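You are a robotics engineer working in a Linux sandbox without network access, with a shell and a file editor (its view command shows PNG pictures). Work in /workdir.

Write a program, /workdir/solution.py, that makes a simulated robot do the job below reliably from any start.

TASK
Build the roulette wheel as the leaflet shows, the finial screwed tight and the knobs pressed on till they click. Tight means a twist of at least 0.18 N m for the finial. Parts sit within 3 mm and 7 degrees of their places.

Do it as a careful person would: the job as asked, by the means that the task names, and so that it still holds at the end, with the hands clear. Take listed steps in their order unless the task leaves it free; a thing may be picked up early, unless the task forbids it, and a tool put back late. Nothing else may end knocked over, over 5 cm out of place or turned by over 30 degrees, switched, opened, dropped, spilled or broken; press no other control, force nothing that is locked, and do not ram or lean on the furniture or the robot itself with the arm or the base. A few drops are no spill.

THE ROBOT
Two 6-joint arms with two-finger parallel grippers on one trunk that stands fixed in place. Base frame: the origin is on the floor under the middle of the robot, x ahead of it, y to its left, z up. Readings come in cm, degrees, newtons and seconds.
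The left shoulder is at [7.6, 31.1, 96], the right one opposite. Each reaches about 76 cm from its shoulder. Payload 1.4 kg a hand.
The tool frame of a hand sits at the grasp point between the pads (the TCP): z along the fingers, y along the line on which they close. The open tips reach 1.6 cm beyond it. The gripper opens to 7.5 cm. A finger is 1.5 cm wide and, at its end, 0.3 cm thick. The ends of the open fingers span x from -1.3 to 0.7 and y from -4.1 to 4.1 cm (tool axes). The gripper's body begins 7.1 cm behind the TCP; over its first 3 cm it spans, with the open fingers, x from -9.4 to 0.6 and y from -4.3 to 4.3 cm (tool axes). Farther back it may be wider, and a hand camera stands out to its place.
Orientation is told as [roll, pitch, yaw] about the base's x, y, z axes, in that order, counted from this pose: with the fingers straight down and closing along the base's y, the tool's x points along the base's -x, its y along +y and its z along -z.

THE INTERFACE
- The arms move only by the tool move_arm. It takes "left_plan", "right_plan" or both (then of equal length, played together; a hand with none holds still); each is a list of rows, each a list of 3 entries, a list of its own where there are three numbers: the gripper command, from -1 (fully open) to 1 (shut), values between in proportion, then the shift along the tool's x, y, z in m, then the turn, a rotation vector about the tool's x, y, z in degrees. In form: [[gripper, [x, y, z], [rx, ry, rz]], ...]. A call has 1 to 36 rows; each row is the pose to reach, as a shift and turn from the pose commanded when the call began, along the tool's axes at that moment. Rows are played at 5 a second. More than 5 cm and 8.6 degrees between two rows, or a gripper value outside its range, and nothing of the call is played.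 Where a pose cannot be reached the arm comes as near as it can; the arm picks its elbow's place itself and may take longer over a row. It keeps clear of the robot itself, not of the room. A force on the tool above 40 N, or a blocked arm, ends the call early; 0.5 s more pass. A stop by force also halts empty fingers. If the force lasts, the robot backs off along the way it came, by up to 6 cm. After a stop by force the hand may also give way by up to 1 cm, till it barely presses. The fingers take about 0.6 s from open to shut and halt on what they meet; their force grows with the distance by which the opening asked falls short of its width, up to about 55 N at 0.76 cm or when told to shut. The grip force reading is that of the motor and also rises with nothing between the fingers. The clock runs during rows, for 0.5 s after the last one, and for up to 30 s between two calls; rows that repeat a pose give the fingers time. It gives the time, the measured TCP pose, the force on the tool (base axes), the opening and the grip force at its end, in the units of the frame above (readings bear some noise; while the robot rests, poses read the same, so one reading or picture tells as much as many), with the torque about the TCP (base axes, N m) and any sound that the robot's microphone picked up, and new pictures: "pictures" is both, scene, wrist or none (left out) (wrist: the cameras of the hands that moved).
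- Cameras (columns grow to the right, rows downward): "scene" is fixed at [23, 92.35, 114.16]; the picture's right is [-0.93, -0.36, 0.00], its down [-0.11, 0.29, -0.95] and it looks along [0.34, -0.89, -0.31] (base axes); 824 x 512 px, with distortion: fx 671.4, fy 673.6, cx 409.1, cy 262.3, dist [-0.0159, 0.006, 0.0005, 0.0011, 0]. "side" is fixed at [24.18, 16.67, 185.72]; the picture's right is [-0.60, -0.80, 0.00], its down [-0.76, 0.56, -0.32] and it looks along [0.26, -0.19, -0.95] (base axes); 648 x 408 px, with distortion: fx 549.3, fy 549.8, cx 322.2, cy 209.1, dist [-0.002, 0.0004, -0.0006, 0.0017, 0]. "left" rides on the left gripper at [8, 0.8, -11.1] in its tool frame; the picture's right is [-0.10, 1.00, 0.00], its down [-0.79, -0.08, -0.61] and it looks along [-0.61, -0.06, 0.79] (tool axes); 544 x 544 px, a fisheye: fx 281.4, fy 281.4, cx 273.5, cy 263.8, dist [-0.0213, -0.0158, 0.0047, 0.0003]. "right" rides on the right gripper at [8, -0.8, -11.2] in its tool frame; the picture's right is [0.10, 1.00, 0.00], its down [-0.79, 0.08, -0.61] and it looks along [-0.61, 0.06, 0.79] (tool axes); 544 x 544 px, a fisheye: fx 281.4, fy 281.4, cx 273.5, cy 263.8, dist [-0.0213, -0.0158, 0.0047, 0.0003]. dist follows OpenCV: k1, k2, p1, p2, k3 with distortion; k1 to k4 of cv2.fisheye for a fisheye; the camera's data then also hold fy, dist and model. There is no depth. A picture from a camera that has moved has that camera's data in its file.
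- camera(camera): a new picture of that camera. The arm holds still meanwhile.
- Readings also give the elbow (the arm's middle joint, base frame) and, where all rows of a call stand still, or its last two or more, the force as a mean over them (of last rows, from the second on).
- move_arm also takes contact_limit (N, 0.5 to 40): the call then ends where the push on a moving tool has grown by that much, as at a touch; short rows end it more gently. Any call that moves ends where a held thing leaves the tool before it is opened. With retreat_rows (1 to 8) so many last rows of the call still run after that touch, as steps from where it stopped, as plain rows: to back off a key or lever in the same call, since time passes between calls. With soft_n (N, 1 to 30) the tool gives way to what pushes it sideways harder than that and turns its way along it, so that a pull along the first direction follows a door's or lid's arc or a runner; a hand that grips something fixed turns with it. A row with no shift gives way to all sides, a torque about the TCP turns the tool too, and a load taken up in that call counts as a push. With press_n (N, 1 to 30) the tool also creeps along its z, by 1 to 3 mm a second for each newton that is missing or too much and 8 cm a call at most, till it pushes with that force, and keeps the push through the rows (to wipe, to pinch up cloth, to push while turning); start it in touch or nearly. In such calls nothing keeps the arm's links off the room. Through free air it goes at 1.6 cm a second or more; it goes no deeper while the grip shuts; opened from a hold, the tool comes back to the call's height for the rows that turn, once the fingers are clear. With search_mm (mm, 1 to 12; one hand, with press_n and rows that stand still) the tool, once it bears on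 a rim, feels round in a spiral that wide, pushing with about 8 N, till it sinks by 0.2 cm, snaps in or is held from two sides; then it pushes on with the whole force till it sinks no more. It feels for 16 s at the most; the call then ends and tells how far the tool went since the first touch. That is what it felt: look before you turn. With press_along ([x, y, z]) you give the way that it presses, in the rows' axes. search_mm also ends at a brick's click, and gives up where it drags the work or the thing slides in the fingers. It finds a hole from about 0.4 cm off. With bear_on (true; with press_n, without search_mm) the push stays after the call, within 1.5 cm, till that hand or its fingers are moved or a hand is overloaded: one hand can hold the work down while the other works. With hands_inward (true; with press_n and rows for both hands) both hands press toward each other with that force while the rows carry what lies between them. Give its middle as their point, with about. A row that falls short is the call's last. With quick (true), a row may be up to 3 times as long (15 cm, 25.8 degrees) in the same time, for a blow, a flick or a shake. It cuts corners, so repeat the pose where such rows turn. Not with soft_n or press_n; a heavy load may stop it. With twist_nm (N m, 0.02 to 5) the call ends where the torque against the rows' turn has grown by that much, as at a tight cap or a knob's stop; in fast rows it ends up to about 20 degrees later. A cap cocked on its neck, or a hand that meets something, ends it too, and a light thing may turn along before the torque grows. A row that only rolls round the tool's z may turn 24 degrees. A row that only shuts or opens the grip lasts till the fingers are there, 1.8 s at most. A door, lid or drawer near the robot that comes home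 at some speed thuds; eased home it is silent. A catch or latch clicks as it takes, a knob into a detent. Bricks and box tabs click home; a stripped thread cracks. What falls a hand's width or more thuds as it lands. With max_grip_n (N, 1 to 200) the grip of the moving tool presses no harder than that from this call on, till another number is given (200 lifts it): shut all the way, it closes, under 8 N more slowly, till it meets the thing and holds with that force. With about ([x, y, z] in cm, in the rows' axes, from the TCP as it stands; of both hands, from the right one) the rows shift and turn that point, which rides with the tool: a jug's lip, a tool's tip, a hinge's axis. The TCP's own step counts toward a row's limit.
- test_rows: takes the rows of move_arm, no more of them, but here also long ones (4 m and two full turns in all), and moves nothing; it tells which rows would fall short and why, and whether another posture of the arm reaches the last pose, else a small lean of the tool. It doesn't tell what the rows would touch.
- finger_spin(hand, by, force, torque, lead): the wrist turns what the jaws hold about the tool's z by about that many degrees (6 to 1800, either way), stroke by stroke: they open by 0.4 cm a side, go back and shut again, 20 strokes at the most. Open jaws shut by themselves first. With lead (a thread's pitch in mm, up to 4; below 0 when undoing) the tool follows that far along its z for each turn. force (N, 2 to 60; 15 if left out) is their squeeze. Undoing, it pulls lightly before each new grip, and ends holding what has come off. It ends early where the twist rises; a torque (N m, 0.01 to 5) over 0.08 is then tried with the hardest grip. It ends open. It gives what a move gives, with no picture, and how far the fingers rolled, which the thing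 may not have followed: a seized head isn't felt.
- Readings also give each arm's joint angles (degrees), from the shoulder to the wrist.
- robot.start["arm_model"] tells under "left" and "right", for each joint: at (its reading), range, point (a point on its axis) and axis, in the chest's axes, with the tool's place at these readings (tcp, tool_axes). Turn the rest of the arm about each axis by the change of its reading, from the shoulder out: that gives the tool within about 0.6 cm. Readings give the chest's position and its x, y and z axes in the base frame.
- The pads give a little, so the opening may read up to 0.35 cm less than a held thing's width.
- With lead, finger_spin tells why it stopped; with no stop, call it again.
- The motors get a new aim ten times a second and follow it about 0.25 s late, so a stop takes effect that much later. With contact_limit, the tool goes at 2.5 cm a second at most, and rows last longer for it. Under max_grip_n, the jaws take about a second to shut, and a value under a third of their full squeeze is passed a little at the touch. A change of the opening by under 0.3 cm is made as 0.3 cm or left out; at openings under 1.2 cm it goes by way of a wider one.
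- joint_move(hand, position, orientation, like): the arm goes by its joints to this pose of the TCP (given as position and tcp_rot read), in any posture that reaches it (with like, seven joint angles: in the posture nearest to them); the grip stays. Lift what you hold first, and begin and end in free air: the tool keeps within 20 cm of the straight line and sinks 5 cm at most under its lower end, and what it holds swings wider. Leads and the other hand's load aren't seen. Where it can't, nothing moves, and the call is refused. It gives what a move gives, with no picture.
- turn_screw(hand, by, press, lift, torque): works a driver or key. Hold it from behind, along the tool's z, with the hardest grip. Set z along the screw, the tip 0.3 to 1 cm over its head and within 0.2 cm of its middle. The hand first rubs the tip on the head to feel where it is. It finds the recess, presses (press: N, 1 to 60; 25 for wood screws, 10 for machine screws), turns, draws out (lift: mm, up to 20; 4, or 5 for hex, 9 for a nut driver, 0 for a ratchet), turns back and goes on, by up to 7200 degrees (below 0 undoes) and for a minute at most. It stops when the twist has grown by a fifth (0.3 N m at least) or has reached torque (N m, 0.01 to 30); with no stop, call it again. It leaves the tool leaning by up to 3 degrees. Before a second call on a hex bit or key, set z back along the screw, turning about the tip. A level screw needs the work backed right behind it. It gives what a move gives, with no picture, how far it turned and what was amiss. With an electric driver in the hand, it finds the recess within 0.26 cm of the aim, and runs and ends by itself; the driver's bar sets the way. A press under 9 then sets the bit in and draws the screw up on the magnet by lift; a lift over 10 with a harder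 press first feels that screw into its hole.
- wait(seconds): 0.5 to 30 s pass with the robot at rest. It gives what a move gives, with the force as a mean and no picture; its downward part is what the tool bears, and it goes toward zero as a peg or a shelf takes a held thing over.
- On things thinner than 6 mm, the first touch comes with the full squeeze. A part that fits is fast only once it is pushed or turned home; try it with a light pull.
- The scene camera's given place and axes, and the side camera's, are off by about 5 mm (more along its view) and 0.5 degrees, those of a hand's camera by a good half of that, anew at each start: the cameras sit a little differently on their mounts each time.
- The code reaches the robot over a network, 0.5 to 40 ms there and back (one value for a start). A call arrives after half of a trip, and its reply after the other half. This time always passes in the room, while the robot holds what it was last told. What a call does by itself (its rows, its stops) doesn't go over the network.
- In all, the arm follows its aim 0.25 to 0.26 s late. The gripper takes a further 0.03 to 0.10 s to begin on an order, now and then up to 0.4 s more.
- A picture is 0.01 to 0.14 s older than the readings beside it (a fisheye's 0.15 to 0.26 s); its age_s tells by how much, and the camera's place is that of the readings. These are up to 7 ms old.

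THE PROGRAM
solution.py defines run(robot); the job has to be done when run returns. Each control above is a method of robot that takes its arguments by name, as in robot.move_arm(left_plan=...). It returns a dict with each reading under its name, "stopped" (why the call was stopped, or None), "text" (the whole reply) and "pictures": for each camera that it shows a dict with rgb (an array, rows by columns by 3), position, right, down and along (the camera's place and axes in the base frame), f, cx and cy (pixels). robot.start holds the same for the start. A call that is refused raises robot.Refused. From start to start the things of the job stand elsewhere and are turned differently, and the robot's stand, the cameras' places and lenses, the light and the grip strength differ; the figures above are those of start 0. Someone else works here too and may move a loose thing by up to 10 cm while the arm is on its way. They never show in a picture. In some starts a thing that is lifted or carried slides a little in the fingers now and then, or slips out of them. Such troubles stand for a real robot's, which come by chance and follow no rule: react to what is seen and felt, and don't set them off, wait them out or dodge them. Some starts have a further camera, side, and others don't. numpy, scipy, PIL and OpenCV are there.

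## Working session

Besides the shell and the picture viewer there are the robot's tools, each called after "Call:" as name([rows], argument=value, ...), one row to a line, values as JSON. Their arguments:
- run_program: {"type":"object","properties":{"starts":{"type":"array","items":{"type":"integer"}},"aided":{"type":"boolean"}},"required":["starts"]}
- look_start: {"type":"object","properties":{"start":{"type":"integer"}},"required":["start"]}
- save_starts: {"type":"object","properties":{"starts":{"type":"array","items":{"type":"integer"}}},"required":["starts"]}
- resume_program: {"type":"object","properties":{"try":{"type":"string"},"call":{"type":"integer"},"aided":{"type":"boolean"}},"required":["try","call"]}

Start 0 reads:
time: 0.0
left_position: [25.94, 47.0, 99.37]
left_tcp_rot: [0.7, 0.1, 0.2]
left_force: [0.4, 0.4, -0.1]
left_ft_torque: [0.01, -0.01, -0.01]
left_finger_gap: 7.5
left_grasp_force: 0.0
left_joint angles: [-34.6, 5.1, 0.0, 96.1, 78.4, 90.6, -34.4]
left_elbow: [9.6, 32.5, 122.31]
right_position: [26.47, -45.64, 99.89]
right_tcp_rot: [-0.8, 0.2, -0.1]
right_force: [0.7, 0.2, -0.9]
right_ft_torque: [-0.01, -0.01, -0.02]
right_finger_gap: 7.5
right_grasp_force: 0.1
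right_joint angles: [-31.7, 4.6, 0.0, 95.6, 79.6, 90.8, -31.6]
right_elbow: [9.49, -32.19, 122.29]
chest position: [0.0, 0.0, 96.0]
chest axes: [[1.0, 0.0, 0.0], [0.0, 1.0, 0.0], [0.0, 0.0, 1.0]]
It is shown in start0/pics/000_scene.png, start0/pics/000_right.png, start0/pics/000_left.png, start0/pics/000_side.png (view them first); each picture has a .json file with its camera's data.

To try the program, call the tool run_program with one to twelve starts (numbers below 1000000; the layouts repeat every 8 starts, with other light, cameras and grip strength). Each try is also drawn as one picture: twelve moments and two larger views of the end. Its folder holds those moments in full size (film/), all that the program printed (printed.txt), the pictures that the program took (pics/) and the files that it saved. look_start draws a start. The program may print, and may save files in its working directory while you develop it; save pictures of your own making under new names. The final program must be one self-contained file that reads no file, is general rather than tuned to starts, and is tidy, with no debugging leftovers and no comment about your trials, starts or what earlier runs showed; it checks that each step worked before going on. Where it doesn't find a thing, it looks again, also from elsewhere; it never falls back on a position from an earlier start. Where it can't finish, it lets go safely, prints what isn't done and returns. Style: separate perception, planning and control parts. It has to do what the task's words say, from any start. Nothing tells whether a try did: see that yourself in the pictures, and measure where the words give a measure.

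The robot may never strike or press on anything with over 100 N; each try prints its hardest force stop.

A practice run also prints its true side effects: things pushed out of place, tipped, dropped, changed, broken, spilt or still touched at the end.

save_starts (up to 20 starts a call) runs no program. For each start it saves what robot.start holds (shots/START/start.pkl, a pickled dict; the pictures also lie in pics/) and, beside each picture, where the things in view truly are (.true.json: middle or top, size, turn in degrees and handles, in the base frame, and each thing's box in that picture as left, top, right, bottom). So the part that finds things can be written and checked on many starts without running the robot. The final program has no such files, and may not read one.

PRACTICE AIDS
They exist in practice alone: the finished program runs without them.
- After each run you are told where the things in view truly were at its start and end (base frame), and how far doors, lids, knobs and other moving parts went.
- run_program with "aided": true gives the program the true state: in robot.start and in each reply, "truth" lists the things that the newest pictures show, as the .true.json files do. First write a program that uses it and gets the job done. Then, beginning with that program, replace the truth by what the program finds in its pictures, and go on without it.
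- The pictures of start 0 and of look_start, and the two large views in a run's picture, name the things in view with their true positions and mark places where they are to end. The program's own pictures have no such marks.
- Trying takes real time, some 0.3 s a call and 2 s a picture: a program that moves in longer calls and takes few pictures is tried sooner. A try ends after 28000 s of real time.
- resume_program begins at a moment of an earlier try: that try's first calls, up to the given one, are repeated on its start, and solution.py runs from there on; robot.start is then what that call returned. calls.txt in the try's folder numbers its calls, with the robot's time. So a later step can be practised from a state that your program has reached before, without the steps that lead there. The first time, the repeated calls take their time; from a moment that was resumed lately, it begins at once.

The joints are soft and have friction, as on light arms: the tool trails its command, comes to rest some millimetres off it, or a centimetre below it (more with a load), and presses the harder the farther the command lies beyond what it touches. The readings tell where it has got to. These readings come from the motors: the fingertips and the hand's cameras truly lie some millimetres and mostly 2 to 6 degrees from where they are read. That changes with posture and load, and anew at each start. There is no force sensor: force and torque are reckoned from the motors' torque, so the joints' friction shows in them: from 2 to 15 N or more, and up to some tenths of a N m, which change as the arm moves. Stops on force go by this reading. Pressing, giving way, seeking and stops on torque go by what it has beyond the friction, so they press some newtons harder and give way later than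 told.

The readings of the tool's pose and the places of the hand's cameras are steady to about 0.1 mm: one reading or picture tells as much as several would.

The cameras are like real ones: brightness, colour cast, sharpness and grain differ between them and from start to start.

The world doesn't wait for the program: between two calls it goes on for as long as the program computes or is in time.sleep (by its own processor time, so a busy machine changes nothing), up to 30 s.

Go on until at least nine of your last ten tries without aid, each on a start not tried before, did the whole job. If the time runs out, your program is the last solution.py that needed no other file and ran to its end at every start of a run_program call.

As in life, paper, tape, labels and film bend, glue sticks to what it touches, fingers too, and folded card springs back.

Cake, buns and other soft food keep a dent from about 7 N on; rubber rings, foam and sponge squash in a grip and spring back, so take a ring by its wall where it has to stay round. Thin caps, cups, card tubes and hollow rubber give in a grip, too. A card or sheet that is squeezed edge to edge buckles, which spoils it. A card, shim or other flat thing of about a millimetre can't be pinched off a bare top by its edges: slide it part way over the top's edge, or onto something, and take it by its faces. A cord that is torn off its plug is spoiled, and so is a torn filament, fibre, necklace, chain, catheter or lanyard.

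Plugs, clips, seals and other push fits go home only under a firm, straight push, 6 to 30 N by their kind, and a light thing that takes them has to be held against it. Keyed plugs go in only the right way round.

```bash
cd /workdir; ls -laR . | head -60; nproc; free -g; python3 -V; pip list 2>/dev/null | head -80
```

```text
.:
total 16
drwxr-xr-x  4 agent agent 4096 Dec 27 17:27 .
drwxr-xr-x 22 root  root  4096 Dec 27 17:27 ..
drwxr-xr-x  2 agent agent 4096 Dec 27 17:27 pics
drwxr-xr-x  3 agent agent 4096 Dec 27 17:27 start0

./pics:
total 8
drwxr-xr-x 2 agent agent 4096 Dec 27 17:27 .
drwxr-xr-x 4 agent agent 4096 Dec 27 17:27 ..

./start0:
total 12
drwxr-xr-x 3 agent agent 4096 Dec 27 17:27 .
drwxr-xr-x 4 agent agent 4096 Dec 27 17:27 ..
drwxr-xr-x 2 agent agent 4096 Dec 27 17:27 pics

./start0/pics:
total 1776
drwxr-xr-x 2 agent agent   4096 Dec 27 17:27 .
drwxr-xr-x 3 agent agent   4096 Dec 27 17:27 ..
-rw-r--r-- 1 agent agent    272 Jan  1  1970 000_left.json
-rw-r--r-- 1 agent agent 446731 Jan  1  1970 000_left.png
-rw-r--r-- 1 agent agent    275 Jan  1  1970 000_right.json
-rw-r--r-- 1 agent agent 368905 Jan  1  1970 000_right.png
-rw-r--r-- 1 agent agent    273 Jan  1  1970 000_scene.json
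-rw-r--r-- 1 agent agent 616242 Jan  1  1970 000_scene.png
-rw-r--r-- 1 agent agent    275 Jan  1  1970 000_side.json
-rw-r--r-- 1 agent agent 351375 Jan  1  1970 000_side.png
2
               total        used        free      shared  buff/cache   available
Mem:               3           0           3           0           0           3
Swap:              0           0           0
Python 3.13.15
```

View /workdir/start0/pics/000_scene.png

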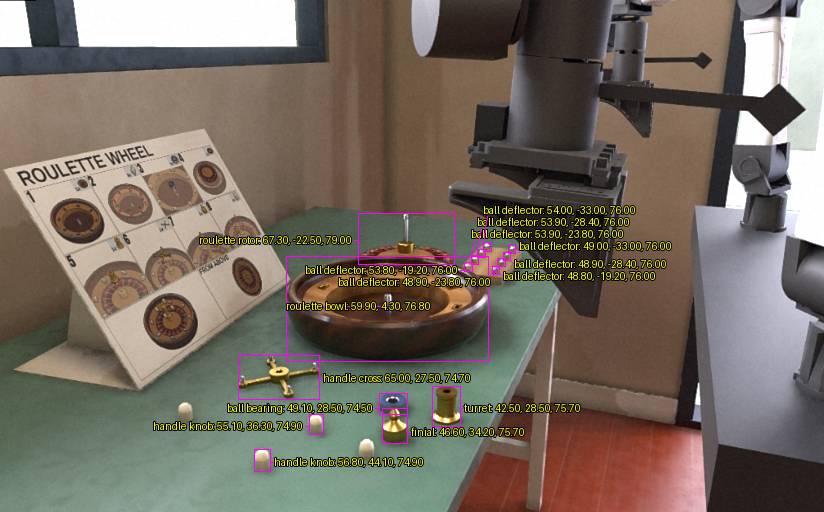

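View /workdir/start0/pics/000_right.png

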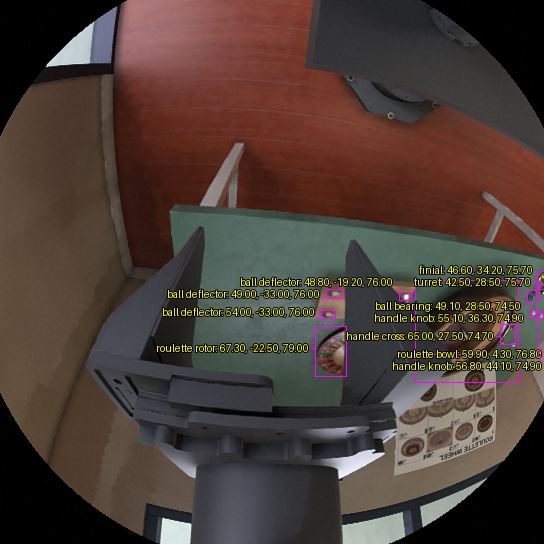

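View /workdir/start0/pics/000_left.png

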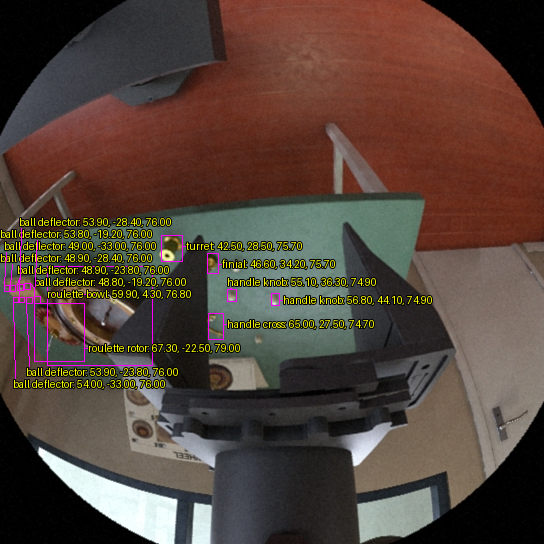

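View /workdir/start0/pics/000_side.png

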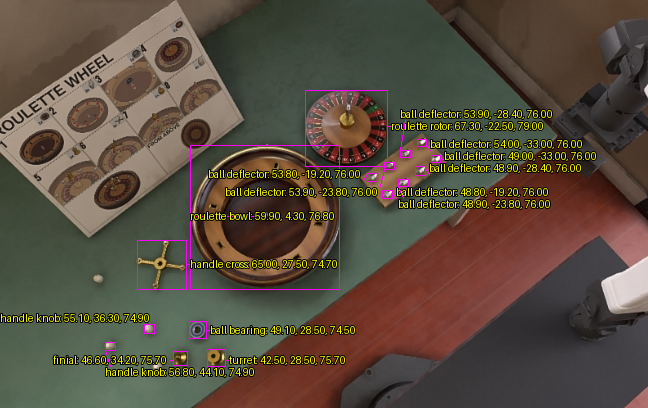

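Call:
save_starts(starts=[0,1,2,3,4,5,6,7,8,9,10,11,12,13,14,15])

```text
shots/0: start.pkl, pics/000_scene.true.json, pics/000_right.true.json, pics/000_left.true.json, pics/000_side.true.json
shots/1: start.pkl, pics/000_scene.true.json, pics/000_right.true.json, pics/000_left.true.json, pics/000_side.true.json
shots/2: start.pkl, pics/000_scene.true.json, pics/000_right.true.json, pics/000_left.true.json, pics/000_side.true.json
shots/3: start.pkl, pics/000_scene.true.json, pics/000_right.true.json, pics/000_left.true.json, pics/000_side.true.json
shots/4: start.pkl, pics/000_scene.true.json, pics/000_right.true.json, pics/000_left.true.json, pics/000_side.true.json
shots/5: start.pkl, pics/000_scene.true.json, pics/000_right.true.json, pics/000_left.true.json, pics/000_side.true.json
shots/6: start.pkl, pics/000_scene.true.json, pics/000_right.true.json, pics/000_left.true.json, pics/000_side.true.json
shots/7: start.pkl, pics/000_scene.true.json, pics/000_right.true.json, pics/000_left.true.json, pics/000_side.true.json
shots/8: start.pkl, pics/000_scene.true.json, pics/000_right.true.json, pics/000_left.true.json, pics/000_side.true.json
shots/9: start.pkl, pics/000_scene.true.json, pics/000_right.true.json, pics/000_left.true.json, pics/000_side.true.json
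shots/10: start.pkl, pics/000_scene.true.json, pics/000_right.true.json, pics/000_left.true.json, pics/000_side.true.json
shots/11: start.pkl, pics/000_scene.true.json, pics/000_right.true.json, pics/000_left.true.json, pics/000_side.true.json
shots/12: start.pkl, pics/000_scene.true.json, pics/000_right.true.json, pics/000_left.true.json, pics/000_side.true.json
shots/13: start.pkl, pics/000_scene.true.json, pics/000_right.true.json, pics/000_left.true.json, pics/000_side.true.json
shots/14: start.pkl, pics/000_scene.true.json, pics/000_right.true.json, pics/000_left.true.json, pics/000_side.true.json
shots/15: start.pkl, pics/000_scene.true.json, pics/000_right.true.json, pics/000_left.true.json, pics/000_side.true.json
```

```bash
cd /workdir; cat start0/pics/*.json; python3 -c "
import numpy, scipy, cv2, PIL; print(numpy.__version__, scipy.__version__, cv2.__version__, PIL.__version__)"; python3 -c "import torch" ; python3 -c "import sklearn"; python3 -c "import matplotlib"; python3 -c "import numba"; which gcc g++ cc clang; df -h /workdir /tmp
```

```text
{"position": [17.97, 47.68, 110.57], "right": [0.0935, 0.9955, 0.0131], "down": [0.7874, -0.082, 0.611], "along": [0.6094, -0.0469, -0.7915], "f": 281.4, "cx": 273.5, "cy": 263.8, "fy": 281.4, "dist": [-0.0213, -0.0158, 0.0047, 0.0003], "model": "fisheye", "age_s": 0.205}{"position": [18.55, -46.27, 111.02], "right": [-0.0959, 0.9953, -0.0135], "down": [0.7887, 0.0843, 0.6089], "along": [0.6072, 0.0478, -0.7932], "f": 281.4, "cx": 273.5, "cy": 263.8, "fy": 281.4, "dist": [-0.0213, -0.0158, 0.0047, 0.0003], "model": "fisheye", "age_s": 0.208}{"position": [23.0, 92.35, 114.16], "right": [-0.9332, -0.3593, 0.0], "down": [-0.1126, 0.2924, -0.9497], "along": [0.3412, -0.8862, -0.3133], "f": 671.4, "cx": 409.1, "cy": 262.3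, "fy": 673.6, "dist": [-0.0159, 0.006, 0.0005, 0.0011, 0], "model": "radial", "age_s": 0.112}{"position": [24.18, 16.67, 185.72], "right": [-0.5962, -0.8028, 0.0], "down": [-0.7597, 0.5642, -0.3232], "along": [0.2595, -0.1927, -0.9463], "f": 549.3, "cx": 322.2, "cy": 209.1, "fy": 549.8, "dist": [-0.002, 0.0004, -0.0006, 0.0017, 0], "model": "radial", "age_s": 0.112}2.3.5 1.16.1 4.12.0 12.3.0
Filesystem      Size  Used Avail Use% Mounted on
/dev/vda        252G  1.4G   80G   2% /
/dev/vda        252G  1.4G   80G   2% /Traceback (most recent call last):
  File "<string>", line 1, in <module>
    import torch
ModuleNotFoundError: No module named 'torch'
Traceback (most recent call last):
  File "<string>", line 1, in <module>
    import sklearn
ModuleNotFoundError: No module named 'sklearn'
Traceback (most recent call last):
  File "<string>", line 1, in <module>
    import matplotlib
ModuleNotFoundError: No module named 'matplotlib'
Traceback (most recent call last):
  File "<string>", line 1, in <module>
    import numba
ModuleNotFoundError: No module named 'numba'
which: no gcc in (/usr/local/sbin:/usr/local/bin:/usr/sbin:/usr/bin:/sbin:/bin)
which: no g++ in (/usr/local/sbin:/usr/local/bin:/usr/sbin:/usr/bin:/sbin:/bin)
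which: no cc in (/usr/local/sbin:/usr/local/bin:/usr/sbin:/usr/bin:/sbin:/bin)
which: no clang in (/usr/local/sbin:/usr/local/bin:/usr/sbin:/usr/bin:/sbin:/bin)
```

```bash
cd /workdir; ls shots/0/pics; cat shots/0/pics/000_side.true.json; echo; python3 -c "
import pickle
s=pickle.load(open('shots/0/start.pkl','rb'))
for k,v in s.items():
    if k=='pictures':
        for c,p in v.items(): print(c,{a:(b if a!='rgb' else b.shape) for a,b in p.items()})
    else: print(k,v)
"
```

```text
000_left.json
000_left.png
000_left.true.json
000_right.json
000_right.png
000_right.true.json
000_scene.json
000_scene.png
000_scene.true.json
000_side.json
000_side.png
000_side.true.json
{"time_s": 0.0, "things": [{"name": "roulette bowl", "centre": [59.9, 4.3, 76.8], "size": [30.3, 30.3, 5.7], "yaw": -91.0, "tilt": 0, "foot_top_z": [74.0, 79.7], "box": [190, 145, 339, 289]}, {"name": "ball bearing", "centre": [49.1, 28.5, 74.5], "size": [3.0, 3.0, 1.0], "yaw": -85.0, "tilt": 0, "foot_top_z": [74.0, 75.0], "box": [189, 321, 206, 338]}, {"name": "roulette rotor", "centre": [67.3, -22.5, 79.0], "size": [18.1, 18.1, 10.1], "yaw": -92.0, "tilt": 0, "foot_top_z": [74.0, 84.1], "box": [305, 90, 387, 166]}, {"name": "turret", "centre": [42.5, 28.5, 75.7], "size": [3.0, 3.0, 3.4], "yaw": -119.0, "tilt": 0, "foot_top_z": [74.0, 77.4], "box": [207, 349, 225, 366]}, {"name": "handle cross", "centre": [65.0, 27.5, 74.7], "size": [10.4, 10.4, 1.4], "yaw": -45.0, "tilt": 0, "foot_top_z": [74.0, 75.4], "box": [137, 240, 186, 289]}, {"name": "ball deflector", "centre": [48.8, -19.2, 76.0], "size": [2.6, 1.2, 2.0], "yaw": -89.0, "tilt": 0, "foot_top_z": [75.0, 76.9], "box": [382, 190, 392, 198]}, {"name": "ball deflector", "centre": [48.9, -23.8, 76.0], "size": [2.6, 1.2, 2.0], "yaw": -89.0, "tilt": 0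, "foot_top_z": [75.0, 76.9], "box": [398, 179, 408, 186]}, {"name": "ball deflector", "centre": [48.9, -28.4, 76.0], "size": [2.6, 1.2, 2.0], "yaw": -89.0, "tilt": 0, "foot_top_z": [75.0, 76.9], "box": [415, 166, 425, 175]}, {"name": "ball deflector", "centre": [49.0, -33.0, 76.0], "size": [2.6, 1.2, 2.0], "yaw": -89.0, "tilt": 0, "foot_top_z": [75.0, 76.9], "box": [431, 155, 440, 162]}, {"name": "ball deflector", "centre": [53.8, -19.2, 76.0], "size": [2.6, 1.2, 2.0], "yaw": -89.0, "tilt": 0, "foot_top_z": [75.0, 76.9], "box": [367, 173, 377, 181]}, {"name": "ball deflector", "centre": [53.9, -23.8, 76.0], "size": [2.6, 1.2, 2.0], "yaw": -89.0, "tilt": 0, "foot_top_z": [75.0, 76.9], "box": [384, 162, 394, 169]}, {"name": "ball deflector", "centre": [53.9, -28.4, 76.0], "size": [2.6, 1.2, 2.0], "yaw": -89.0, "tilt": 0, "foot_top_z": [75.0, 76.9], "box": [400, 150, 410, 157]}, {"name": "ball deflector", "centre": [54.0, -33.0, 76.0], "size": [2.6, 1.2, 2.0], "yaw": -89.0, "tilt": 0, "foot_top_z": [75.0, 76.9], "box": [417, 139, 426, 146]}, {"name": "finial", "centre": [46.6, 34.2, 75.7], "size": [2.6, 2.6, 3.4], "yaw": -92.0, "tilt": 0, "foot_top_z": [74.0, 77.4], "box": [173, 351, 187, 365]}, {"name": "handle knob", "centre": [55.1, 36.3, 74.9], "size": [1.5, 1.5, 1.8], "yaw": -79.0, "tilt": 0, "foot_top_z": [74.0, 75.8], "box": [144, 324, 154, 333]}, {"name": "handle knob", "centre": [56.8, 44.1, 74.9], "size": [1.5, 1.5, 1.8], "yaw": -95.0, "tilt": 0, "foot_top_z": [74.0, 75.8], "box": [105, 342, 115, 350]}]}
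stopped None
text time: 0.0
left_position: [25.94, 47.0, 99.37]
left_tcp_rot: [0.7, 0.1, 0.2]
left_force: [0.4, 0.4, -0.1]
left_ft_torque: [0.01, -0.01, -0.01]
left_finger_gap: 7.5
left_grasp_force: 0.0
left_joint angles: [-34.6, 5.1, 0.0, 96.1, 78.4, 90.6, -34.4]
left_elbow: [9.6, 32.5, 122.31]
right_position: [26.47, -45.64, 99.89]
right_tcp_rot: [-0.8, 0.2, -0.1]
right_force: [0.7, 0.2, -0.9]
right_ft_torque: [-0.01, -0.01, -0.02]
right_finger_gap: 7.5
right_grasp_force: 0.1
right_joint angles: [-31.7, 4.6, 0.0, 95.6, 79.6, 90.8, -31.6]
right_elbow: [9.49, -32.19, 122.29]
chest position: [0.0, 0.0, 96.0]
chest axes: [[1.0, 0.0, 0.0], [0.0, 1.0, 0.0], [0.0, 0.0, 1.0]]
time 0.0
left_position [25.94, 47.0, 99.37]
left_tcp_rot [0.7, 0.1, 0.2]
left_force [0.4, 0.4, -0.1]
left_ft_torque [0.01, -0.01, -0.01]
left_finger_gap 7.5
left_grasp_force 0.0
left_joint angles [-34.6, 5.1, 0.0, 96.1, 78.4, 90.6, -34.4]
left_elbow [9.6, 32.5, 122.31]
right_position [26.47, -45.64, 99.89]
right_tcp_rot [-0.8, 0.2, -0.1]
right_force [0.7, 0.2, -0.9]
right_ft_torque [-0.01, -0.01, -0.02]
right_finger_gap 7.5
right_grasp_force 0.1
right_joint angles [-31.7, 4.6, 0.0, 95.6, 79.6, 90.8, -31.6]
right_elbow [9.49, -32.19, 122.29]
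chest position [0.0, 0.0, 96.0]
chest axes [[1.0, 0.0, 0.0], [0.0, 1.0, 0.0], [0.0, 0.0, 1.0]]
scene {'position': array([ 23.  ,  92.35, 114.16]), 'right': array([-0.9332, -0.3593,  0.    ]), 'down': array([-0.1126,  0.2924, -0.9497]), 'along': array([ 0.3412, -0.8862, -0.3133]), 'f': 671.4, 'cx': 409.1, 'cy': 262.3, 'fy': 673.6, 'dist': array([-0.0159,  0.006 ,  0.0005,  0.0011,  0.    ]), 'model': 'radial', 'age_s': 0.112, 'rgb': (512, 824, 3)}
right {'position': array([ 18.55, -46.27, 111.02]), 'right': array([-0.0959,  0.9953, -0.0135]), 'down': array([0.7887, 0.0843, 0.6089]), 'along': array([ 0.6072,  0.0478, -0.7932]), 'f': 281.4, 'cx': 273.5, 'cy': 263.8, 'fy': 281.4, 'dist': array([-0.0213, -0.0158,  0.0047,  0.0003]), 'model': 'fisheye', 'age_s': 0.208, 'rgb': (544, 544, 3)}
left {'position': array([ 17.97,  47.68, 110.57]), 'right': array([0.0935, 0.9955, 0.0131]), 'down': array([ 0.7874, -0.082 ,  0.611 ]), 'along': array([ 0.6094, -0.0469, -0.7915]), 'f': 281.4, 'cx': 273.5, 'cy': 263.8, 'fy': 281.4, 'dist': array([-0.0213, -0.0158,  0.0047,  0.0003]), 'model': 'fisheye', 'age_s': 0.205, 'rgb': (544, 544, 3)}
side {'position': array([ 24.18,  16.67, 185.72]), 'right': array([-0.5962, -0.8028,  0.    ]), 'down': array([-0.7597,  0.5642, -0.3232]), 'along': array([ 0.2595, -0.1927, -0.9463]), 'f': 549.3, 'cx': 322.2, 'cy': 209.1, 'fy': 549.8, 'dist': array([-0.002 ,  0.0004, -0.0006,  0.0017,  0.    ]), 'model': 'radial', 'age_s': 0.112, 'rgb': (408, 648, 3)}
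arm_model {'left': {'at': [-34.59, 5.1, 0.0, 96.14, 78.39, 90.65, -34.37], 'range': [[-148.0, 173.0], [-88.0, 118.0], [0.0, 0.0], [2.0, 175.0], [-88.0, 88.0], [2.0, 178.0], [-118.0, 118.0]], 'point': [[6.0, 30.0, -4.09], [7.65, 31.13, 0.0], [7.65, 31.13, 0.0], [9.58, 32.46, 26.3], [30.32, 46.77, 27.41], [33.61, 49.04, 20.03], [30.36, 46.85, 16.48]], 'axis': [[0.0, 0.0, -1.0], [-0.5677, 0.8232, 0.0], [0.0, 0.0, 0.0], [-0.5677, 0.8232, 0.0], [-0.5677, 0.8232, 0.0], [0.8232, 0.5677, 0.0065], [0.0011, -0.013, 0.9999]], 'slides': [False, False, False, False, False, False, False], 'tcp': [25.94, 47.0, 3.38], 'tool_axes': [[-1.0, -0.0038, 0.001], [-0.0038, 0.9999, 0.013], [-0.0011, 0.013, -0.9999]]}, 'right': {'at': [-31.74, 4.61, 0.0, 95.56, 79.6, 90.77, -31.63], 'range': [[-148.0, 173.0], [-88.0, 118.0], [0.0, 0.0], [2.0, 175.0], [-88.0, 88.0], [2.0, 178.0], [-118.0, 118.0]], 'point': [[6.0, -30.0, -4.09], [7.7, -31.05, 0.0], [7.7, -31.05, 0.0], [9.51, -32.17, 26.31], [30.91, -45.41, 27.9], [34.3, -47.5, 20.51], [30.93, -45.47, 16.97]], 'axis': [[0.0, 0.0, 1.0], [0.5261, 0.8505, 0.0], [0.0, 0.0, 0.0], [0.5261, 0.8505, 0.0], [0.5261, 0.8505, 0.0], [-0.8504, 0.5261, -0.0042], [-0.0036, -0.0137, -0.9999]], 'slides': [False, False, False, False, False, False, False], 'tcp': [26.48, -45.64, 3.89], 'tool_axes': [[-1.0, 0.002, 0.0035], [0.002, 0.9999, -0.0137], [-0.0036, -0.0137, -0.9999]]}}
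```

```bash
cd /workdir; python3 -c "
import pickle,cv2,numpy as np
ims=[]
for i in range(8):
    s=pickle.load(open(f'shots/{i}/start.pkl','rb'))
    print(i,{c:(p['rgb'].shape,p['position'],p['f']) for c,p in s['pictures'].items()}, s['left_position'], s['right_position'], s['chest position'])
    ims.append(cv2.resize(s['pictures']['scene']['rgb'],(824,512))[:,:,::-1])
cv2.imwrite('m1.png',np.vstack([np.hstack(ims[0:2]),np.hstack(ims[2:4])]))
cv2.imwrite('m2.png',np.vstack([np.hstack(ims[4:6]),np.hstack(ims[6:8])]))
"
```

```text
0 {'scene': ((512, 824, 3), array([ 23.  ,  92.35, 114.16]), 671.4), 'right': ((544, 544, 3), array([ 18.55, -46.27, 111.02]), 281.4), 'left': ((544, 544, 3), array([ 17.97,  47.68, 110.57]), 281.4), 'side': ((408, 648, 3), array([ 24.18,  16.67, 185.72]), 549.3)} [25.94, 47.0, 99.37] [26.47, -45.64, 99.89] [0.0, 0.0, 96.0]
1 {'scene': ((512, 824, 3), array([ 36.64, -98.56, 111.04]), 677.0), 'right': ((544, 544, 3), array([ 18.21, -47.12, 110.88]), 281.4), 'left': ((544, 544, 3), array([ 23.26,  12.78, 108.3 ]), 281.4), 'side': ((408, 648, 3), array([ 18.67, -14.61, 182.95]), 523.2)} [31.28, 12.07, 97.2] [26.19, -46.44, 99.78] [0.0, 0.01, 96.0]
2 {'scene': ((512, 824, 3), array([  23.21, -116.66,  127.38]), 642.0), 'right': ((544, 544, 3), array([ 22.01, -42.39, 108.2 ]), 281.4), 'left': ((544, 544, 3), array([ 1.9180e+01, -1.0000e-01,  1.0845e+02]), 281.4), 'side': ((408, 648, 3), array([  5.84, -32.6 , 184.  ]), 488.3)} [26.98, -0.9, 97.17] [29.94, -41.68, 97.13] [-0.01, -0.02, 96.0]
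3 {'scene': ((512, 824, 3), array([  -7.52, -108.09,  127.92]), 629.1), 'right': ((544, 544, 3), array([ 24.85, -34.96, 108.25]), 281.4), 'left': ((544, 544, 3), array([ 18.94,  -2.55, 108.58]), 281.4), 'side': ((408, 648, 3), array([ -4.39, -48.41, 214.79]), 550.2)} [26.92, -3.59, 97.38] [32.71, -34.05, 97.14] [-0.01, -0.0, 95.98]
4 {'scene': ((512, 824, 3), array([  75.69, -126.46,  125.72]), 677.0), 'right': ((544, 544, 3), array([ 18.07, -47.47, 108.14]), 281.4), 'left': ((544, 544, 3), array([ 22.53,  14.23, 108.33]), 281.4), 'side': ((408, 648, 3), array([ 12.88, -15.88, 183.8 ]), 539.0)} [30.56, 13.27, 97.19] [26.06, -46.81, 97.09] [-0.0, -0.0, 96.01]
5 {'scene': ((512, 824, 3), array([ 12.33, -33.65, 183.25]), 645.5), 'right': ((544, 544, 3), array([ 22.42, -46.88, 110.47]), 281.4), 'left': ((544, 544, 3), array([ 19.01,  -1.86, 108.55]), 281.4), 'side': ((408, 648, 3), array([ 56.81, -70.07, 208.77]), 554.1)} [27.06, -2.7, 97.35] [30.57, -46.12, 99.44] [0.0, -0.01, 95.98]
6 {'scene': ((512, 824, 3), array([ 48.21, -99.28, 113.21]), 677.0), 'right': ((544, 544, 3), array([ 17.71, -47.66, 108.1 ]), 281.4), 'left': ((544, 544, 3), array([ 22.92,  13.09, 108.38]), 281.4), 'side': ((408, 648, 3), array([ 34.93, -36.35, 183.2 ]), 394.4)} [30.93, 12.25, 97.18] [25.76, -47.0, 97.03] [-0.01, -0.01, 96.01]
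7 {'scene': ((512, 824, 3), array([  25.92, -120.3 ,  127.81]), 677.0), 'right': ((544, 544, 3), array([ 21.32, -32.73, 110.7 ]), 281.4), 'left': ((544, 544, 3), array([ 19.37,   0.79, 108.42]), 281.4), 'side': ((408, 648, 3), array([-11.11, -47.63, 216.16]), 554.1)} [27.38, 0.02, 97.28] [29.37, -31.74, 99.69] [0.01, 0.01, 96.01]
```

View /workdir/m1.png

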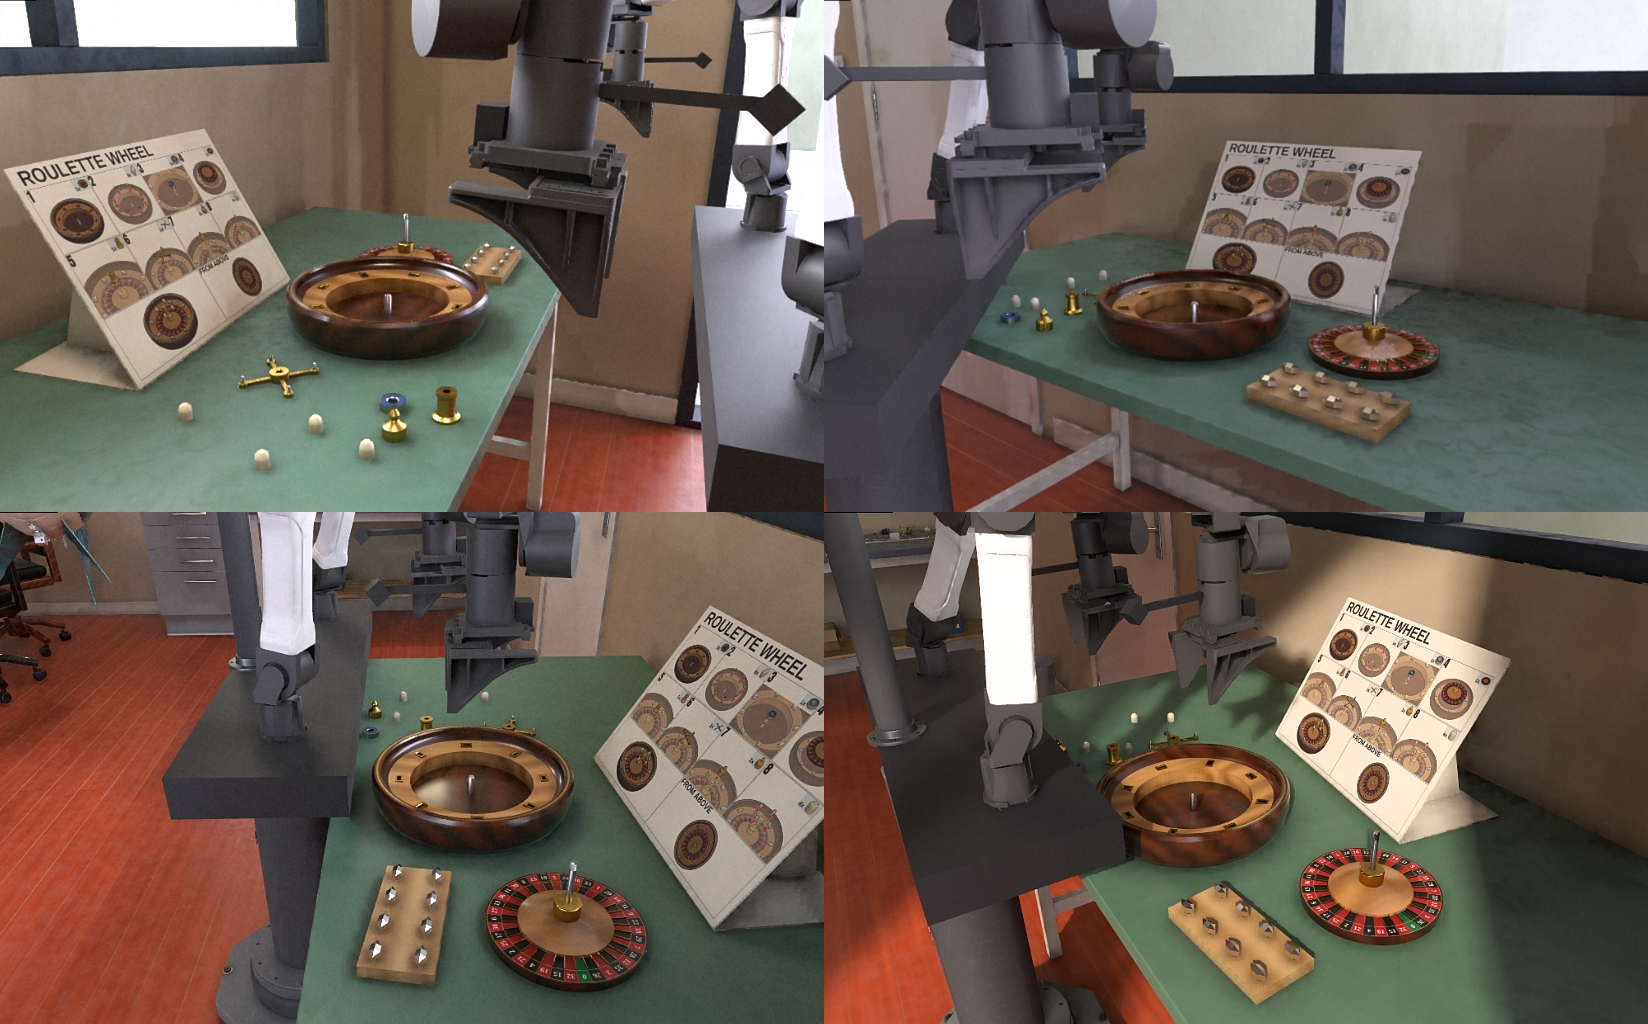

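View /workdir/m2.png

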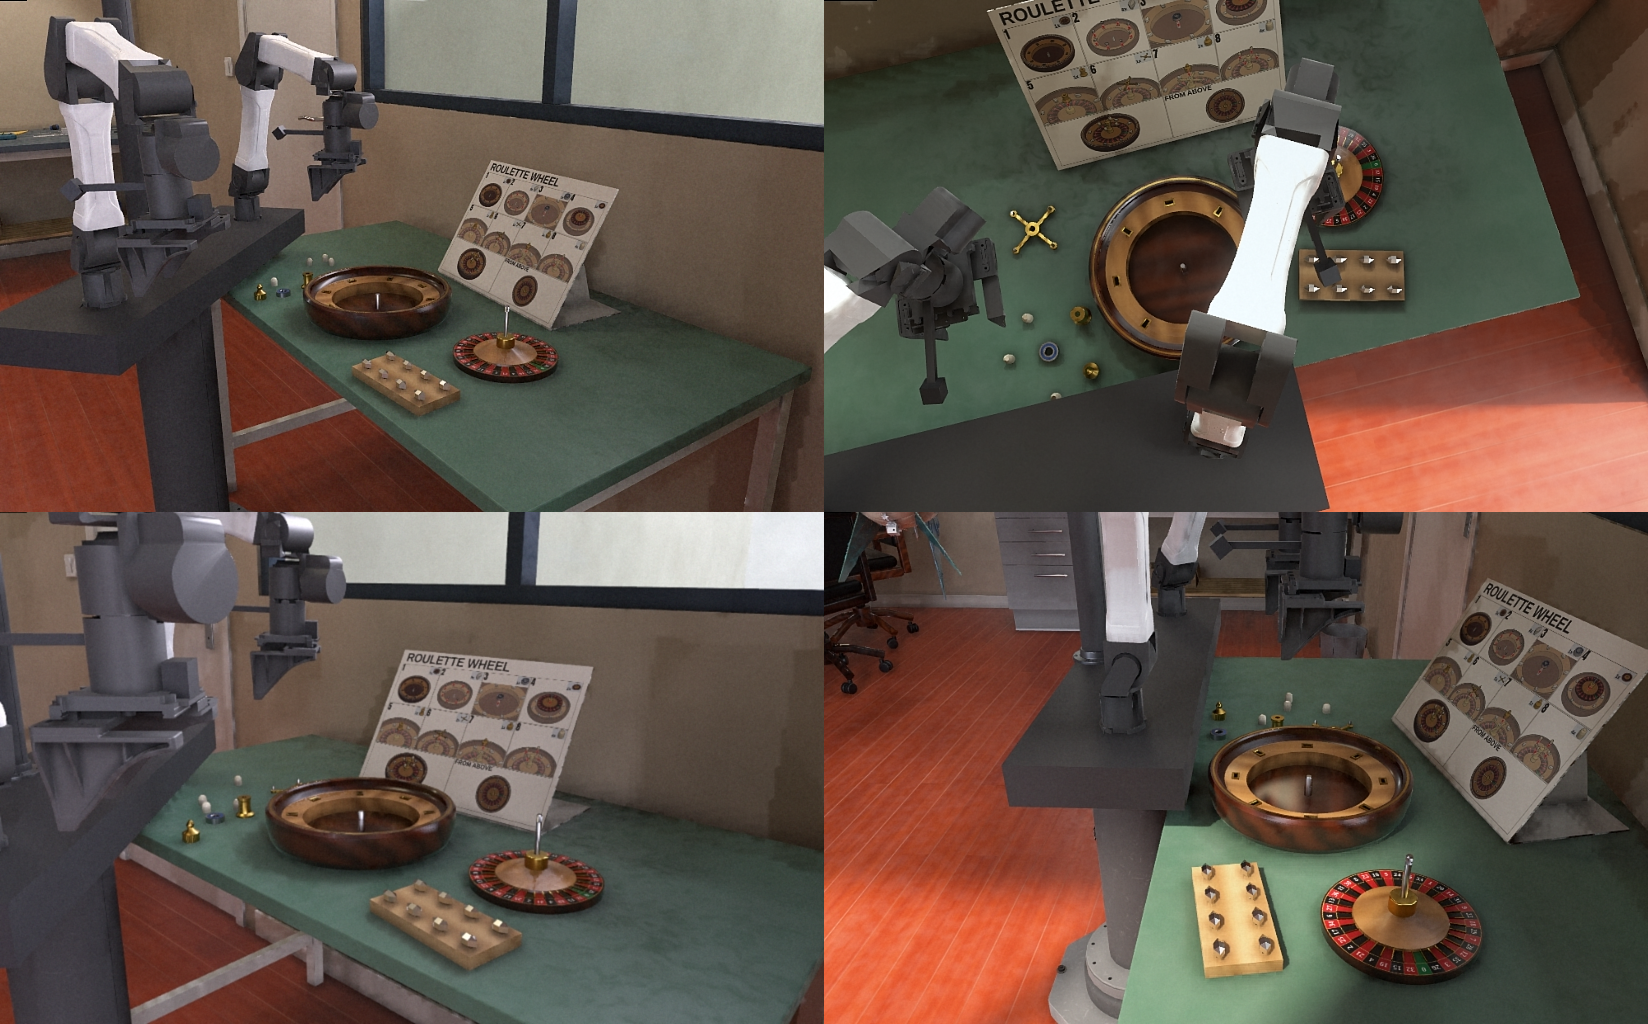

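```bash
cd /workdir; python3 -c "
import json,glob,pickle
for i in range(16):
    T={}
    for f in glob.glob(f'shots/{i}/pics/*.true.json'):
        for t in json.load(open(f))['things']:
            T[(t['name'],tuple(t['centre']))]=t
    s=pickle.load(open(f'shots/{i}/start.pkl','rb'))
    print('---',i,list(s['pictures']), s['pictures']['scene']['position'])
    if i<10:
      nd=0
      for k in sorted(T):
        t=T[k]
        if t['name']=='ball deflector':
            nd+=1
            if nd not in(1,8): continue
        print('  ',t['name'],t['centre'],t['size'],t['yaw'],t['foot_top_z'],[x for x in t if x not in ('name','centre','size','yaw','tilt','foot_top_z','box')])
"
```

```text
--- 0 ['scene', 'right', 'left', 'side'] [ 23.    92.35 114.16]
   ball bearing [49.1, 28.5, 74.5] [3.0, 3.0, 1.0] -85.0 [74.0, 75.0] []
   ball deflector [48.8, -19.2, 76.0] [2.6, 1.2, 2.0] -89.0 [75.0, 76.9] []
   ball deflector [54.0, -33.0, 76.0] [2.6, 1.2, 2.0] -89.0 [75.0, 76.9] []
   finial [46.6, 34.2, 75.7] [2.6, 2.6, 3.4] -92.0 [74.0, 77.4] []
   handle cross [65.0, 27.5, 74.7] [10.4, 10.4, 1.4] -45.0 [74.0, 75.4] []
   handle knob [55.1, 36.3, 74.9] [1.5, 1.5, 1.8] -79.0 [74.0, 75.8] []
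   handle knob [56.8, 44.1, 74.9] [1.5, 1.5, 1.8] -95.0 [74.0, 75.8] []
   roulette bowl [59.9, 4.3, 76.8] [30.3, 30.3, 5.7] -91.0 [74.0, 79.7] []
   roulette rotor [67.3, -22.5, 79.0] [18.1, 18.1, 10.1] -92.0 [74.0, 84.1] []
   turret [42.5, 28.5, 75.7] [3.0, 3.0, 3.4] -119.0 [74.0, 77.4] []
--- 1 ['scene', 'right', 'left', 'side'] [ 36.64 -98.56 111.04]
   ball bearing [17.7, 12.0, 74.5] [3.0, 3.0, 1.0] -66.0 [74.0, 75.0] []
   ball deflector [53.6, -22.8, 76.0] [2.6, 1.2, 2.0] -48.0 [75.0, 76.9] []
   ball deflector [66.6, -29.7, 76.0] [2.6, 1.2, 2.0] -48.0 [75.0, 76.9] []
   finial [23.7, 7.0, 75.7] [2.6, 2.6, 3.4] -18.0 [74.0, 77.4] []
   handle cross [33.5, 22.9, 74.7] [10.4, 10.4, 1.4] -23.0 [74.0, 75.4] []
   handle knob [17.4, 20.2, 74.9] [1.5, 1.5, 1.8] -43.0 [74.0, 75.8] []
   handle knob [20.9, 18.1, 74.9] [1.5, 1.5, 1.8] -16.0 [74.0, 75.8] []
   roulette bowl [47.4, 4.2, 76.8] [30.3, 30.3, 5.7] -45.0 [74.0, 79.7] []
   roulette rotor [71.6, -11.0, 79.0] [18.1, 18.1, 10.1] -41.0 [74.0, 84.1] []
   turret [27.6, 14.7, 75.7] [3.0, 3.0, 3.4] -43.0 [74.0, 77.4] []
--- 2 ['scene', 'right', 'left', 'side'] [  23.21 -116.66  127.38]
   ball bearing [17.6, -7.5, 74.5] [3.0, 3.0, 1.0] -86.0 [74.0, 75.0] []
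   ball deflector [20.4, -64.8, 76.0] [2.6, 1.2, 2.0] -100.0 [75.0, 76.9] []
   ball deflector [27.7, -52.1, 76.0] [2.6, 1.2, 2.0] -100.0 [75.0, 76.9] []
   finial [18.2, 0.9, 75.7] [2.6, 2.6, 3.4] -86.0 [74.0, 77.4] []
   handle cross [43.6, -6.9, 74.7] [10.4, 10.4, 1.4] -18.0 [74.0, 75.4] []
   handle knob [26.8, -12.2, 74.9] [1.5, 1.5, 1.8] -75.0 [74.0, 75.8] []
   handle knob [40.9, 8.2, 74.9] [1.5, 1.5, 1.8] -94.0 [74.0, 75.8] []
   roulette bowl [34.1, -30.6, 76.8] [30.3, 30.3, 5.7] -91.0 [74.0, 79.7] []
   roulette rotor [42.3, -59.8, 79.0] [18.1, 18.1, 10.1] -89.0 [74.0, 84.1] []
   turret [28.1, -7.8, 75.7] [3.0, 3.0, 3.4] -94.0 [74.0, 77.4] []
--- 3 ['scene', 'right', 'left', 'side'] [  -7.52 -108.09  127.92]
   ball bearing [22.3, -5.6, 74.5] [3.0, 3.0, 1.0] -118.0 [74.0, 75.0] []
   ball deflector [20.3, -52.5, 76.0] [2.6, 1.2, 2.0] -84.0 [75.0, 76.9] []
   ball deflector [26.6, -65.8, 76.0] [2.6, 1.2, 2.0] -84.0 [75.0, 76.9] []
   finial [21.7, 2.2, 75.7] [2.6, 2.6, 3.4] -79.0 [74.0, 77.4] []
   handle cross [42.5, -4.9, 74.7] [10.4, 10.4, 1.4] -10.0 [74.0, 75.4] []
   handle knob [33.5, -3.7, 74.9] [1.5, 1.5, 1.8] -86.0 [74.0, 75.8] []
   handle knob [40.5, 9.4, 74.9] [1.5, 1.5, 1.8] -102.0 [74.0, 75.8] []
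   roulette bowl [32.9, -30.8, 76.8] [30.3, 30.3, 5.7] -89.0 [74.0, 79.7] []
   roulette rotor [42.8, -61.1, 79.0] [18.1, 18.1, 10.1] -94.0 [74.0, 84.1] []
   turret [29.3, -6.4, 75.7] [3.0, 3.0, 3.4] -73.0 [74.0, 77.4] []
--- 4 ['scene', 'right', 'left', 'side'] [  75.69 -126.46  125.72]
   ball bearing [22.5, 9.0, 74.5] [3.0, 3.0, 1.0] -54.0 [74.0, 75.0] []
   ball deflector [50.3, -26.1, 76.0] [2.6, 1.2, 2.0] -41.0 [75.0, 76.9] []
   ball deflector [64.0, -31.3, 76.0] [2.6, 1.2, 2.0] -41.0 [75.0, 76.9] []
   finial [18.4, 5.9, 75.7] [2.6, 2.6, 3.4] -54.0 [74.0, 77.4] []
   handle cross [33.6, 23.0, 74.7] [10.4, 10.4, 1.4] 0.0 [74.0, 75.4] []
   handle knob [18.1, 15.0, 74.9] [1.5, 1.5, 1.8] -52.0 [74.0, 75.8] []
   handle knob [24.1, 35.5, 74.9] [1.5, 1.5, 1.8] -17.0 [74.0, 75.8] []
   roulette bowl [45.7, 2.4, 76.8] [30.3, 30.3, 5.7] -46.0 [74.0, 79.7] []
   roulette rotor [72.7, -15.3, 79.0] [18.1, 18.1, 10.1] -39.0 [74.0, 84.1] []
   turret [26.4, 15.0, 75.7] [3.0, 3.0, 3.4] -63.0 [74.0, 77.4] []
--- 5 ['scene', 'right', 'left', 'side'] [ 12.33 -33.65 183.25]
   ball bearing [24.6, -5.4, 74.5] [3.0, 3.0, 1.0] -119.0 [74.0, 75.0] []
   ball deflector [21.0, -63.6, 76.0] [2.6, 1.2, 2.0] -104.0 [75.0, 76.9] []
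   ball deflector [29.3, -51.5, 76.0] [2.6, 1.2, 2.0] -104.0 [75.0, 76.9] []
   finial [19.9, -11.7, 75.7] [2.6, 2.6, 3.4] -106.0 [74.0, 77.4] []
   handle cross [45.7, -6.5, 74.7] [10.4, 10.4, 1.4] -51.0 [74.0, 75.4] []
   handle knob [17.0, -5.1, 74.9] [1.5, 1.5, 1.8] -126.0 [74.0, 75.8] []
   handle knob [30.9, -2.9, 74.9] [1.5, 1.5, 1.8] -66.0 [74.0, 75.8] []
   roulette bowl [32.8, -30.3, 76.8] [30.3, 30.3, 5.7] -91.0 [74.0, 79.7] []
   roulette rotor [43.0, -58.8, 79.0] [18.1, 18.1, 10.1] -90.0 [74.0, 84.1] []
   turret [29.2, -11.8, 75.7] [3.0, 3.0, 3.4] -83.0 [74.0, 77.4] []
--- 6 ['scene', 'right', 'left', 'side'] [ 48.21 -99.28 113.21]
   ball bearing [22.4, 11.8, 74.5] [3.0, 3.0, 1.0] -20.0 [74.0, 75.0] []
   ball deflector [51.2, -22.8, 76.0] [2.6, 1.2, 2.0] -54.0 [75.0, 76.9] []
   ball deflector [63.4, -31.0, 76.0] [2.6, 1.2, 2.0] -54.0 [75.0, 76.9] []
   finial [20.5, 2.8, 75.7] [2.6, 2.6, 3.4] -9.0 [74.0, 77.4] []
   handle cross [34.8, 28.4, 74.7] [10.4, 10.4, 1.4] 2.0 [74.0, 75.4] []
   handle knob [18.2, 20.9, 74.9] [1.5, 1.5, 1.8] -31.0 [74.0, 75.8] []
   handle knob [19.8, 16.8, 74.9] [1.5, 1.5, 1.8] -56.0 [74.0, 75.8] []
   roulette bowl [47.5, 4.5, 76.8] [30.3, 30.3, 5.7] -43.0 [74.0, 79.7] []
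   roulette rotor [71.6, -14.8, 79.0] [18.1, 18.1, 10.1] -51.0 [74.0, 84.1] []
   turret [27.0, 14.7, 75.7] [3.0, 3.0, 3.4] -44.0 [74.0, 77.4] []
--- 7 ['scene', 'right', 'left', 'side'] [  25.92 -120.3   127.81]
   ball bearing [18.9, -9.2, 74.5] [3.0, 3.0, 1.0] -76.0 [74.0, 75.0] []
   ball deflector [19.8, -52.5, 76.0] [2.6, 1.2, 2.0] -80.0 [75.0, 76.9] []
   ball deflector [27.1, -65.2, 76.0] [2.6, 1.2, 2.0] -80.0 [75.0, 76.9] []
   finial [18.4, -1.0, 75.7] [2.6, 2.6, 3.4] -115.0 [74.0, 77.4] []
   handle cross [40.0, -7.5, 74.7] [10.4, 10.4, 1.4] -45.0 [74.0, 75.4] []
   handle knob [26.7, -3.2, 74.9] [1.5, 1.5, 1.8] -78.0 [74.0, 75.8] []
   handle knob [32.1, 7.7, 74.9] [1.5, 1.5, 1.8] -60.0 [74.0, 75.8] []
   roulette bowl [33.8, -30.9, 76.8] [30.3, 30.3, 5.7] -92.0 [74.0, 79.7] []
   roulette rotor [43.0, -59.0, 79.0] [18.1, 18.1, 10.1] -83.0 [74.0, 84.1] []
   turret [29.5, -7.8, 75.7] [3.0, 3.0, 3.4] -116.0 [74.0, 77.4] []
--- 8 ['scene', 'right', 'left', 'side'] [  1.94 121.95 118.09]
   ball bearing [49.1, 28.6, 74.5] [3.0, 3.0, 1.0] -85.0 [74.0, 75.0] []
   ball deflector [48.8, -19.2, 76.0] [2.6, 1.2, 2.0] -89.0 [75.0, 76.9] []
   ball deflector [54.0, -33.0, 76.0] [2.6, 1.2, 2.0] -89.0 [75.0, 76.9] []
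   finial [46.6, 34.2, 75.7] [2.6, 2.6, 3.4] -92.0 [74.0, 77.4] []
   handle cross [65.0, 27.5, 74.7] [10.4, 10.4, 1.4] -45.0 [74.0, 75.4] []
   handle knob [55.0, 36.3, 74.9] [1.5, 1.5, 1.8] -78.0 [74.0, 75.8] []
   handle knob [56.8, 44.2, 74.9] [1.5, 1.5, 1.8] -95.0 [74.0, 75.8] []
   roulette bowl [59.9, 4.3, 76.8] [30.3, 30.3, 5.7] -91.0 [74.0, 79.7] []
   roulette rotor [67.3, -22.5, 79.0] [18.1, 18.1, 10.1] -92.0 [74.0, 84.1] []
   turret [42.5, 28.5, 75.7] [3.0, 3.0, 3.4] -119.0 [74.0, 77.4] []
--- 9 ['scene', 'right', 'left', 'side'] [ 38.06 -99.24 107.25]
   ball bearing [17.7, 12.0, 74.5] [3.0, 3.0, 1.0] -66.0 [74.0, 75.0] []
   ball deflector [53.6, -22.8, 76.0] [2.6, 1.2, 2.0] -48.0 [75.0, 76.9] []
   ball deflector [66.6, -29.7, 76.0] [2.6, 1.2, 2.0] -48.0 [75.0, 76.9] []
   finial [23.7, 7.0, 75.7] [2.6, 2.6, 3.4] -18.0 [74.0, 77.4] []
   handle cross [33.5, 22.9, 74.7] [10.4, 10.4, 1.4] -23.0 [74.0, 75.4] []
   handle knob [17.4, 20.2, 74.9] [1.5, 1.5, 1.8] -43.0 [74.0, 75.8] []
   handle knob [20.9, 18.1, 74.9] [1.5, 1.5, 1.8] -16.0 [74.0, 75.8] []
   roulette bowl [47.4, 4.2, 76.8] [30.3, 30.3, 5.7] -45.0 [74.0, 79.7] []
   roulette rotor [71.6, -11.0, 79.0] [18.1, 18.1, 10.1] -41.0 [74.0, 84.1] []
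   turret [27.6, 14.7, 75.7] [3.0, 3.0, 3.4] -43.0 [74.0, 77.4] []
--- 10 ['scene', 'right', 'left', 'side'] [  11.72 -119.53  114.32]
--- 11 ['scene', 'right', 'left', 'side'] [ 18.84  60.6  107.89]
--- 12 ['scene', 'right', 'left', 'side'] [  8.65 -18.9  182.14]
--- 13 ['scene', 'right', 'left', 'side'] [ 65.88  78.99 143.28]
--- 14 ['scene', 'right', 'left', 'side'] [ 93.61 -78.87 117.96]
--- 15 ['scene', 'right', 'left', 'side'] [ 60.3   53.27 123.51]
```

Call:
look_start(start=2)

```text
time: 0.0
left_position: [26.98, -0.9, 97.17]
left_tcp_rot: [0.3, 0.6, -0.1]
left_force: [0.3, 1.0, 0.1]
left_ft_torque: [0.0, 0.03, -0.04]
left_finger_gap: 7.49
left_grasp_force: 0.0
left_joint angles: [50.5, 29.9, 0.0, 68.7, 82.0, 89.7, 50.4]
left_elbow: [15.6, 18.29, 118.92]
right_position: [29.94, -41.68, 97.13]
right_tcp_rot: [-0.4, 0.1, -0.2]
right_force: [1.2, -1.3, 0.4]
right_ft_torque: [0.01, 0.01, -0.03]
right_finger_gap: 7.49
right_grasp_force: 0.0
right_joint angles: [-22.2, 7.5, 0.0, 98.6, 73.9, 90.4, -22.0]
right_elbow: [10.99, -32.1, 122.2]
chest position: [-0.01, -0.02, 96.0]
chest axes: [[1.0, 0.0, 0.0], [0.0, 1.0, 0.0], [0.0, 0.0, 1.0]]
pictures: runs/002_start2/pics/000_scene.png, runs/002_start2/pics/000_right.png, runs/002_start2/pics/000_left.png, runs/002_start2/pics/000_side.png
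```

View /workdir/runs/002_start2/pics/000_side.png

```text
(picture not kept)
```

View /workdir/runs/002_start2/pics/000_right.png

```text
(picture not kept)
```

```bash
cd /workdir; python3 -c "
import pickle,cv2,numpy as np
ims=[]
for i in range(8,16):
    s=pickle.load(open(f'shots/{i}/start.pkl','rb'))
    ims.append(cv2.resize(s['pictures']['scene']['rgb'],(824,512))[:,:,::-1])
cv2.imwrite('m1.png',np.vstack([np.hstack(ims[0:2]),np.hstack(ims[2:4])]))
cv2.imwrite('m2.png',np.vstack([np.hstack(ims[4:6]),np.hstack(ims[6:8])]))
"
```

```text
(no output)
```

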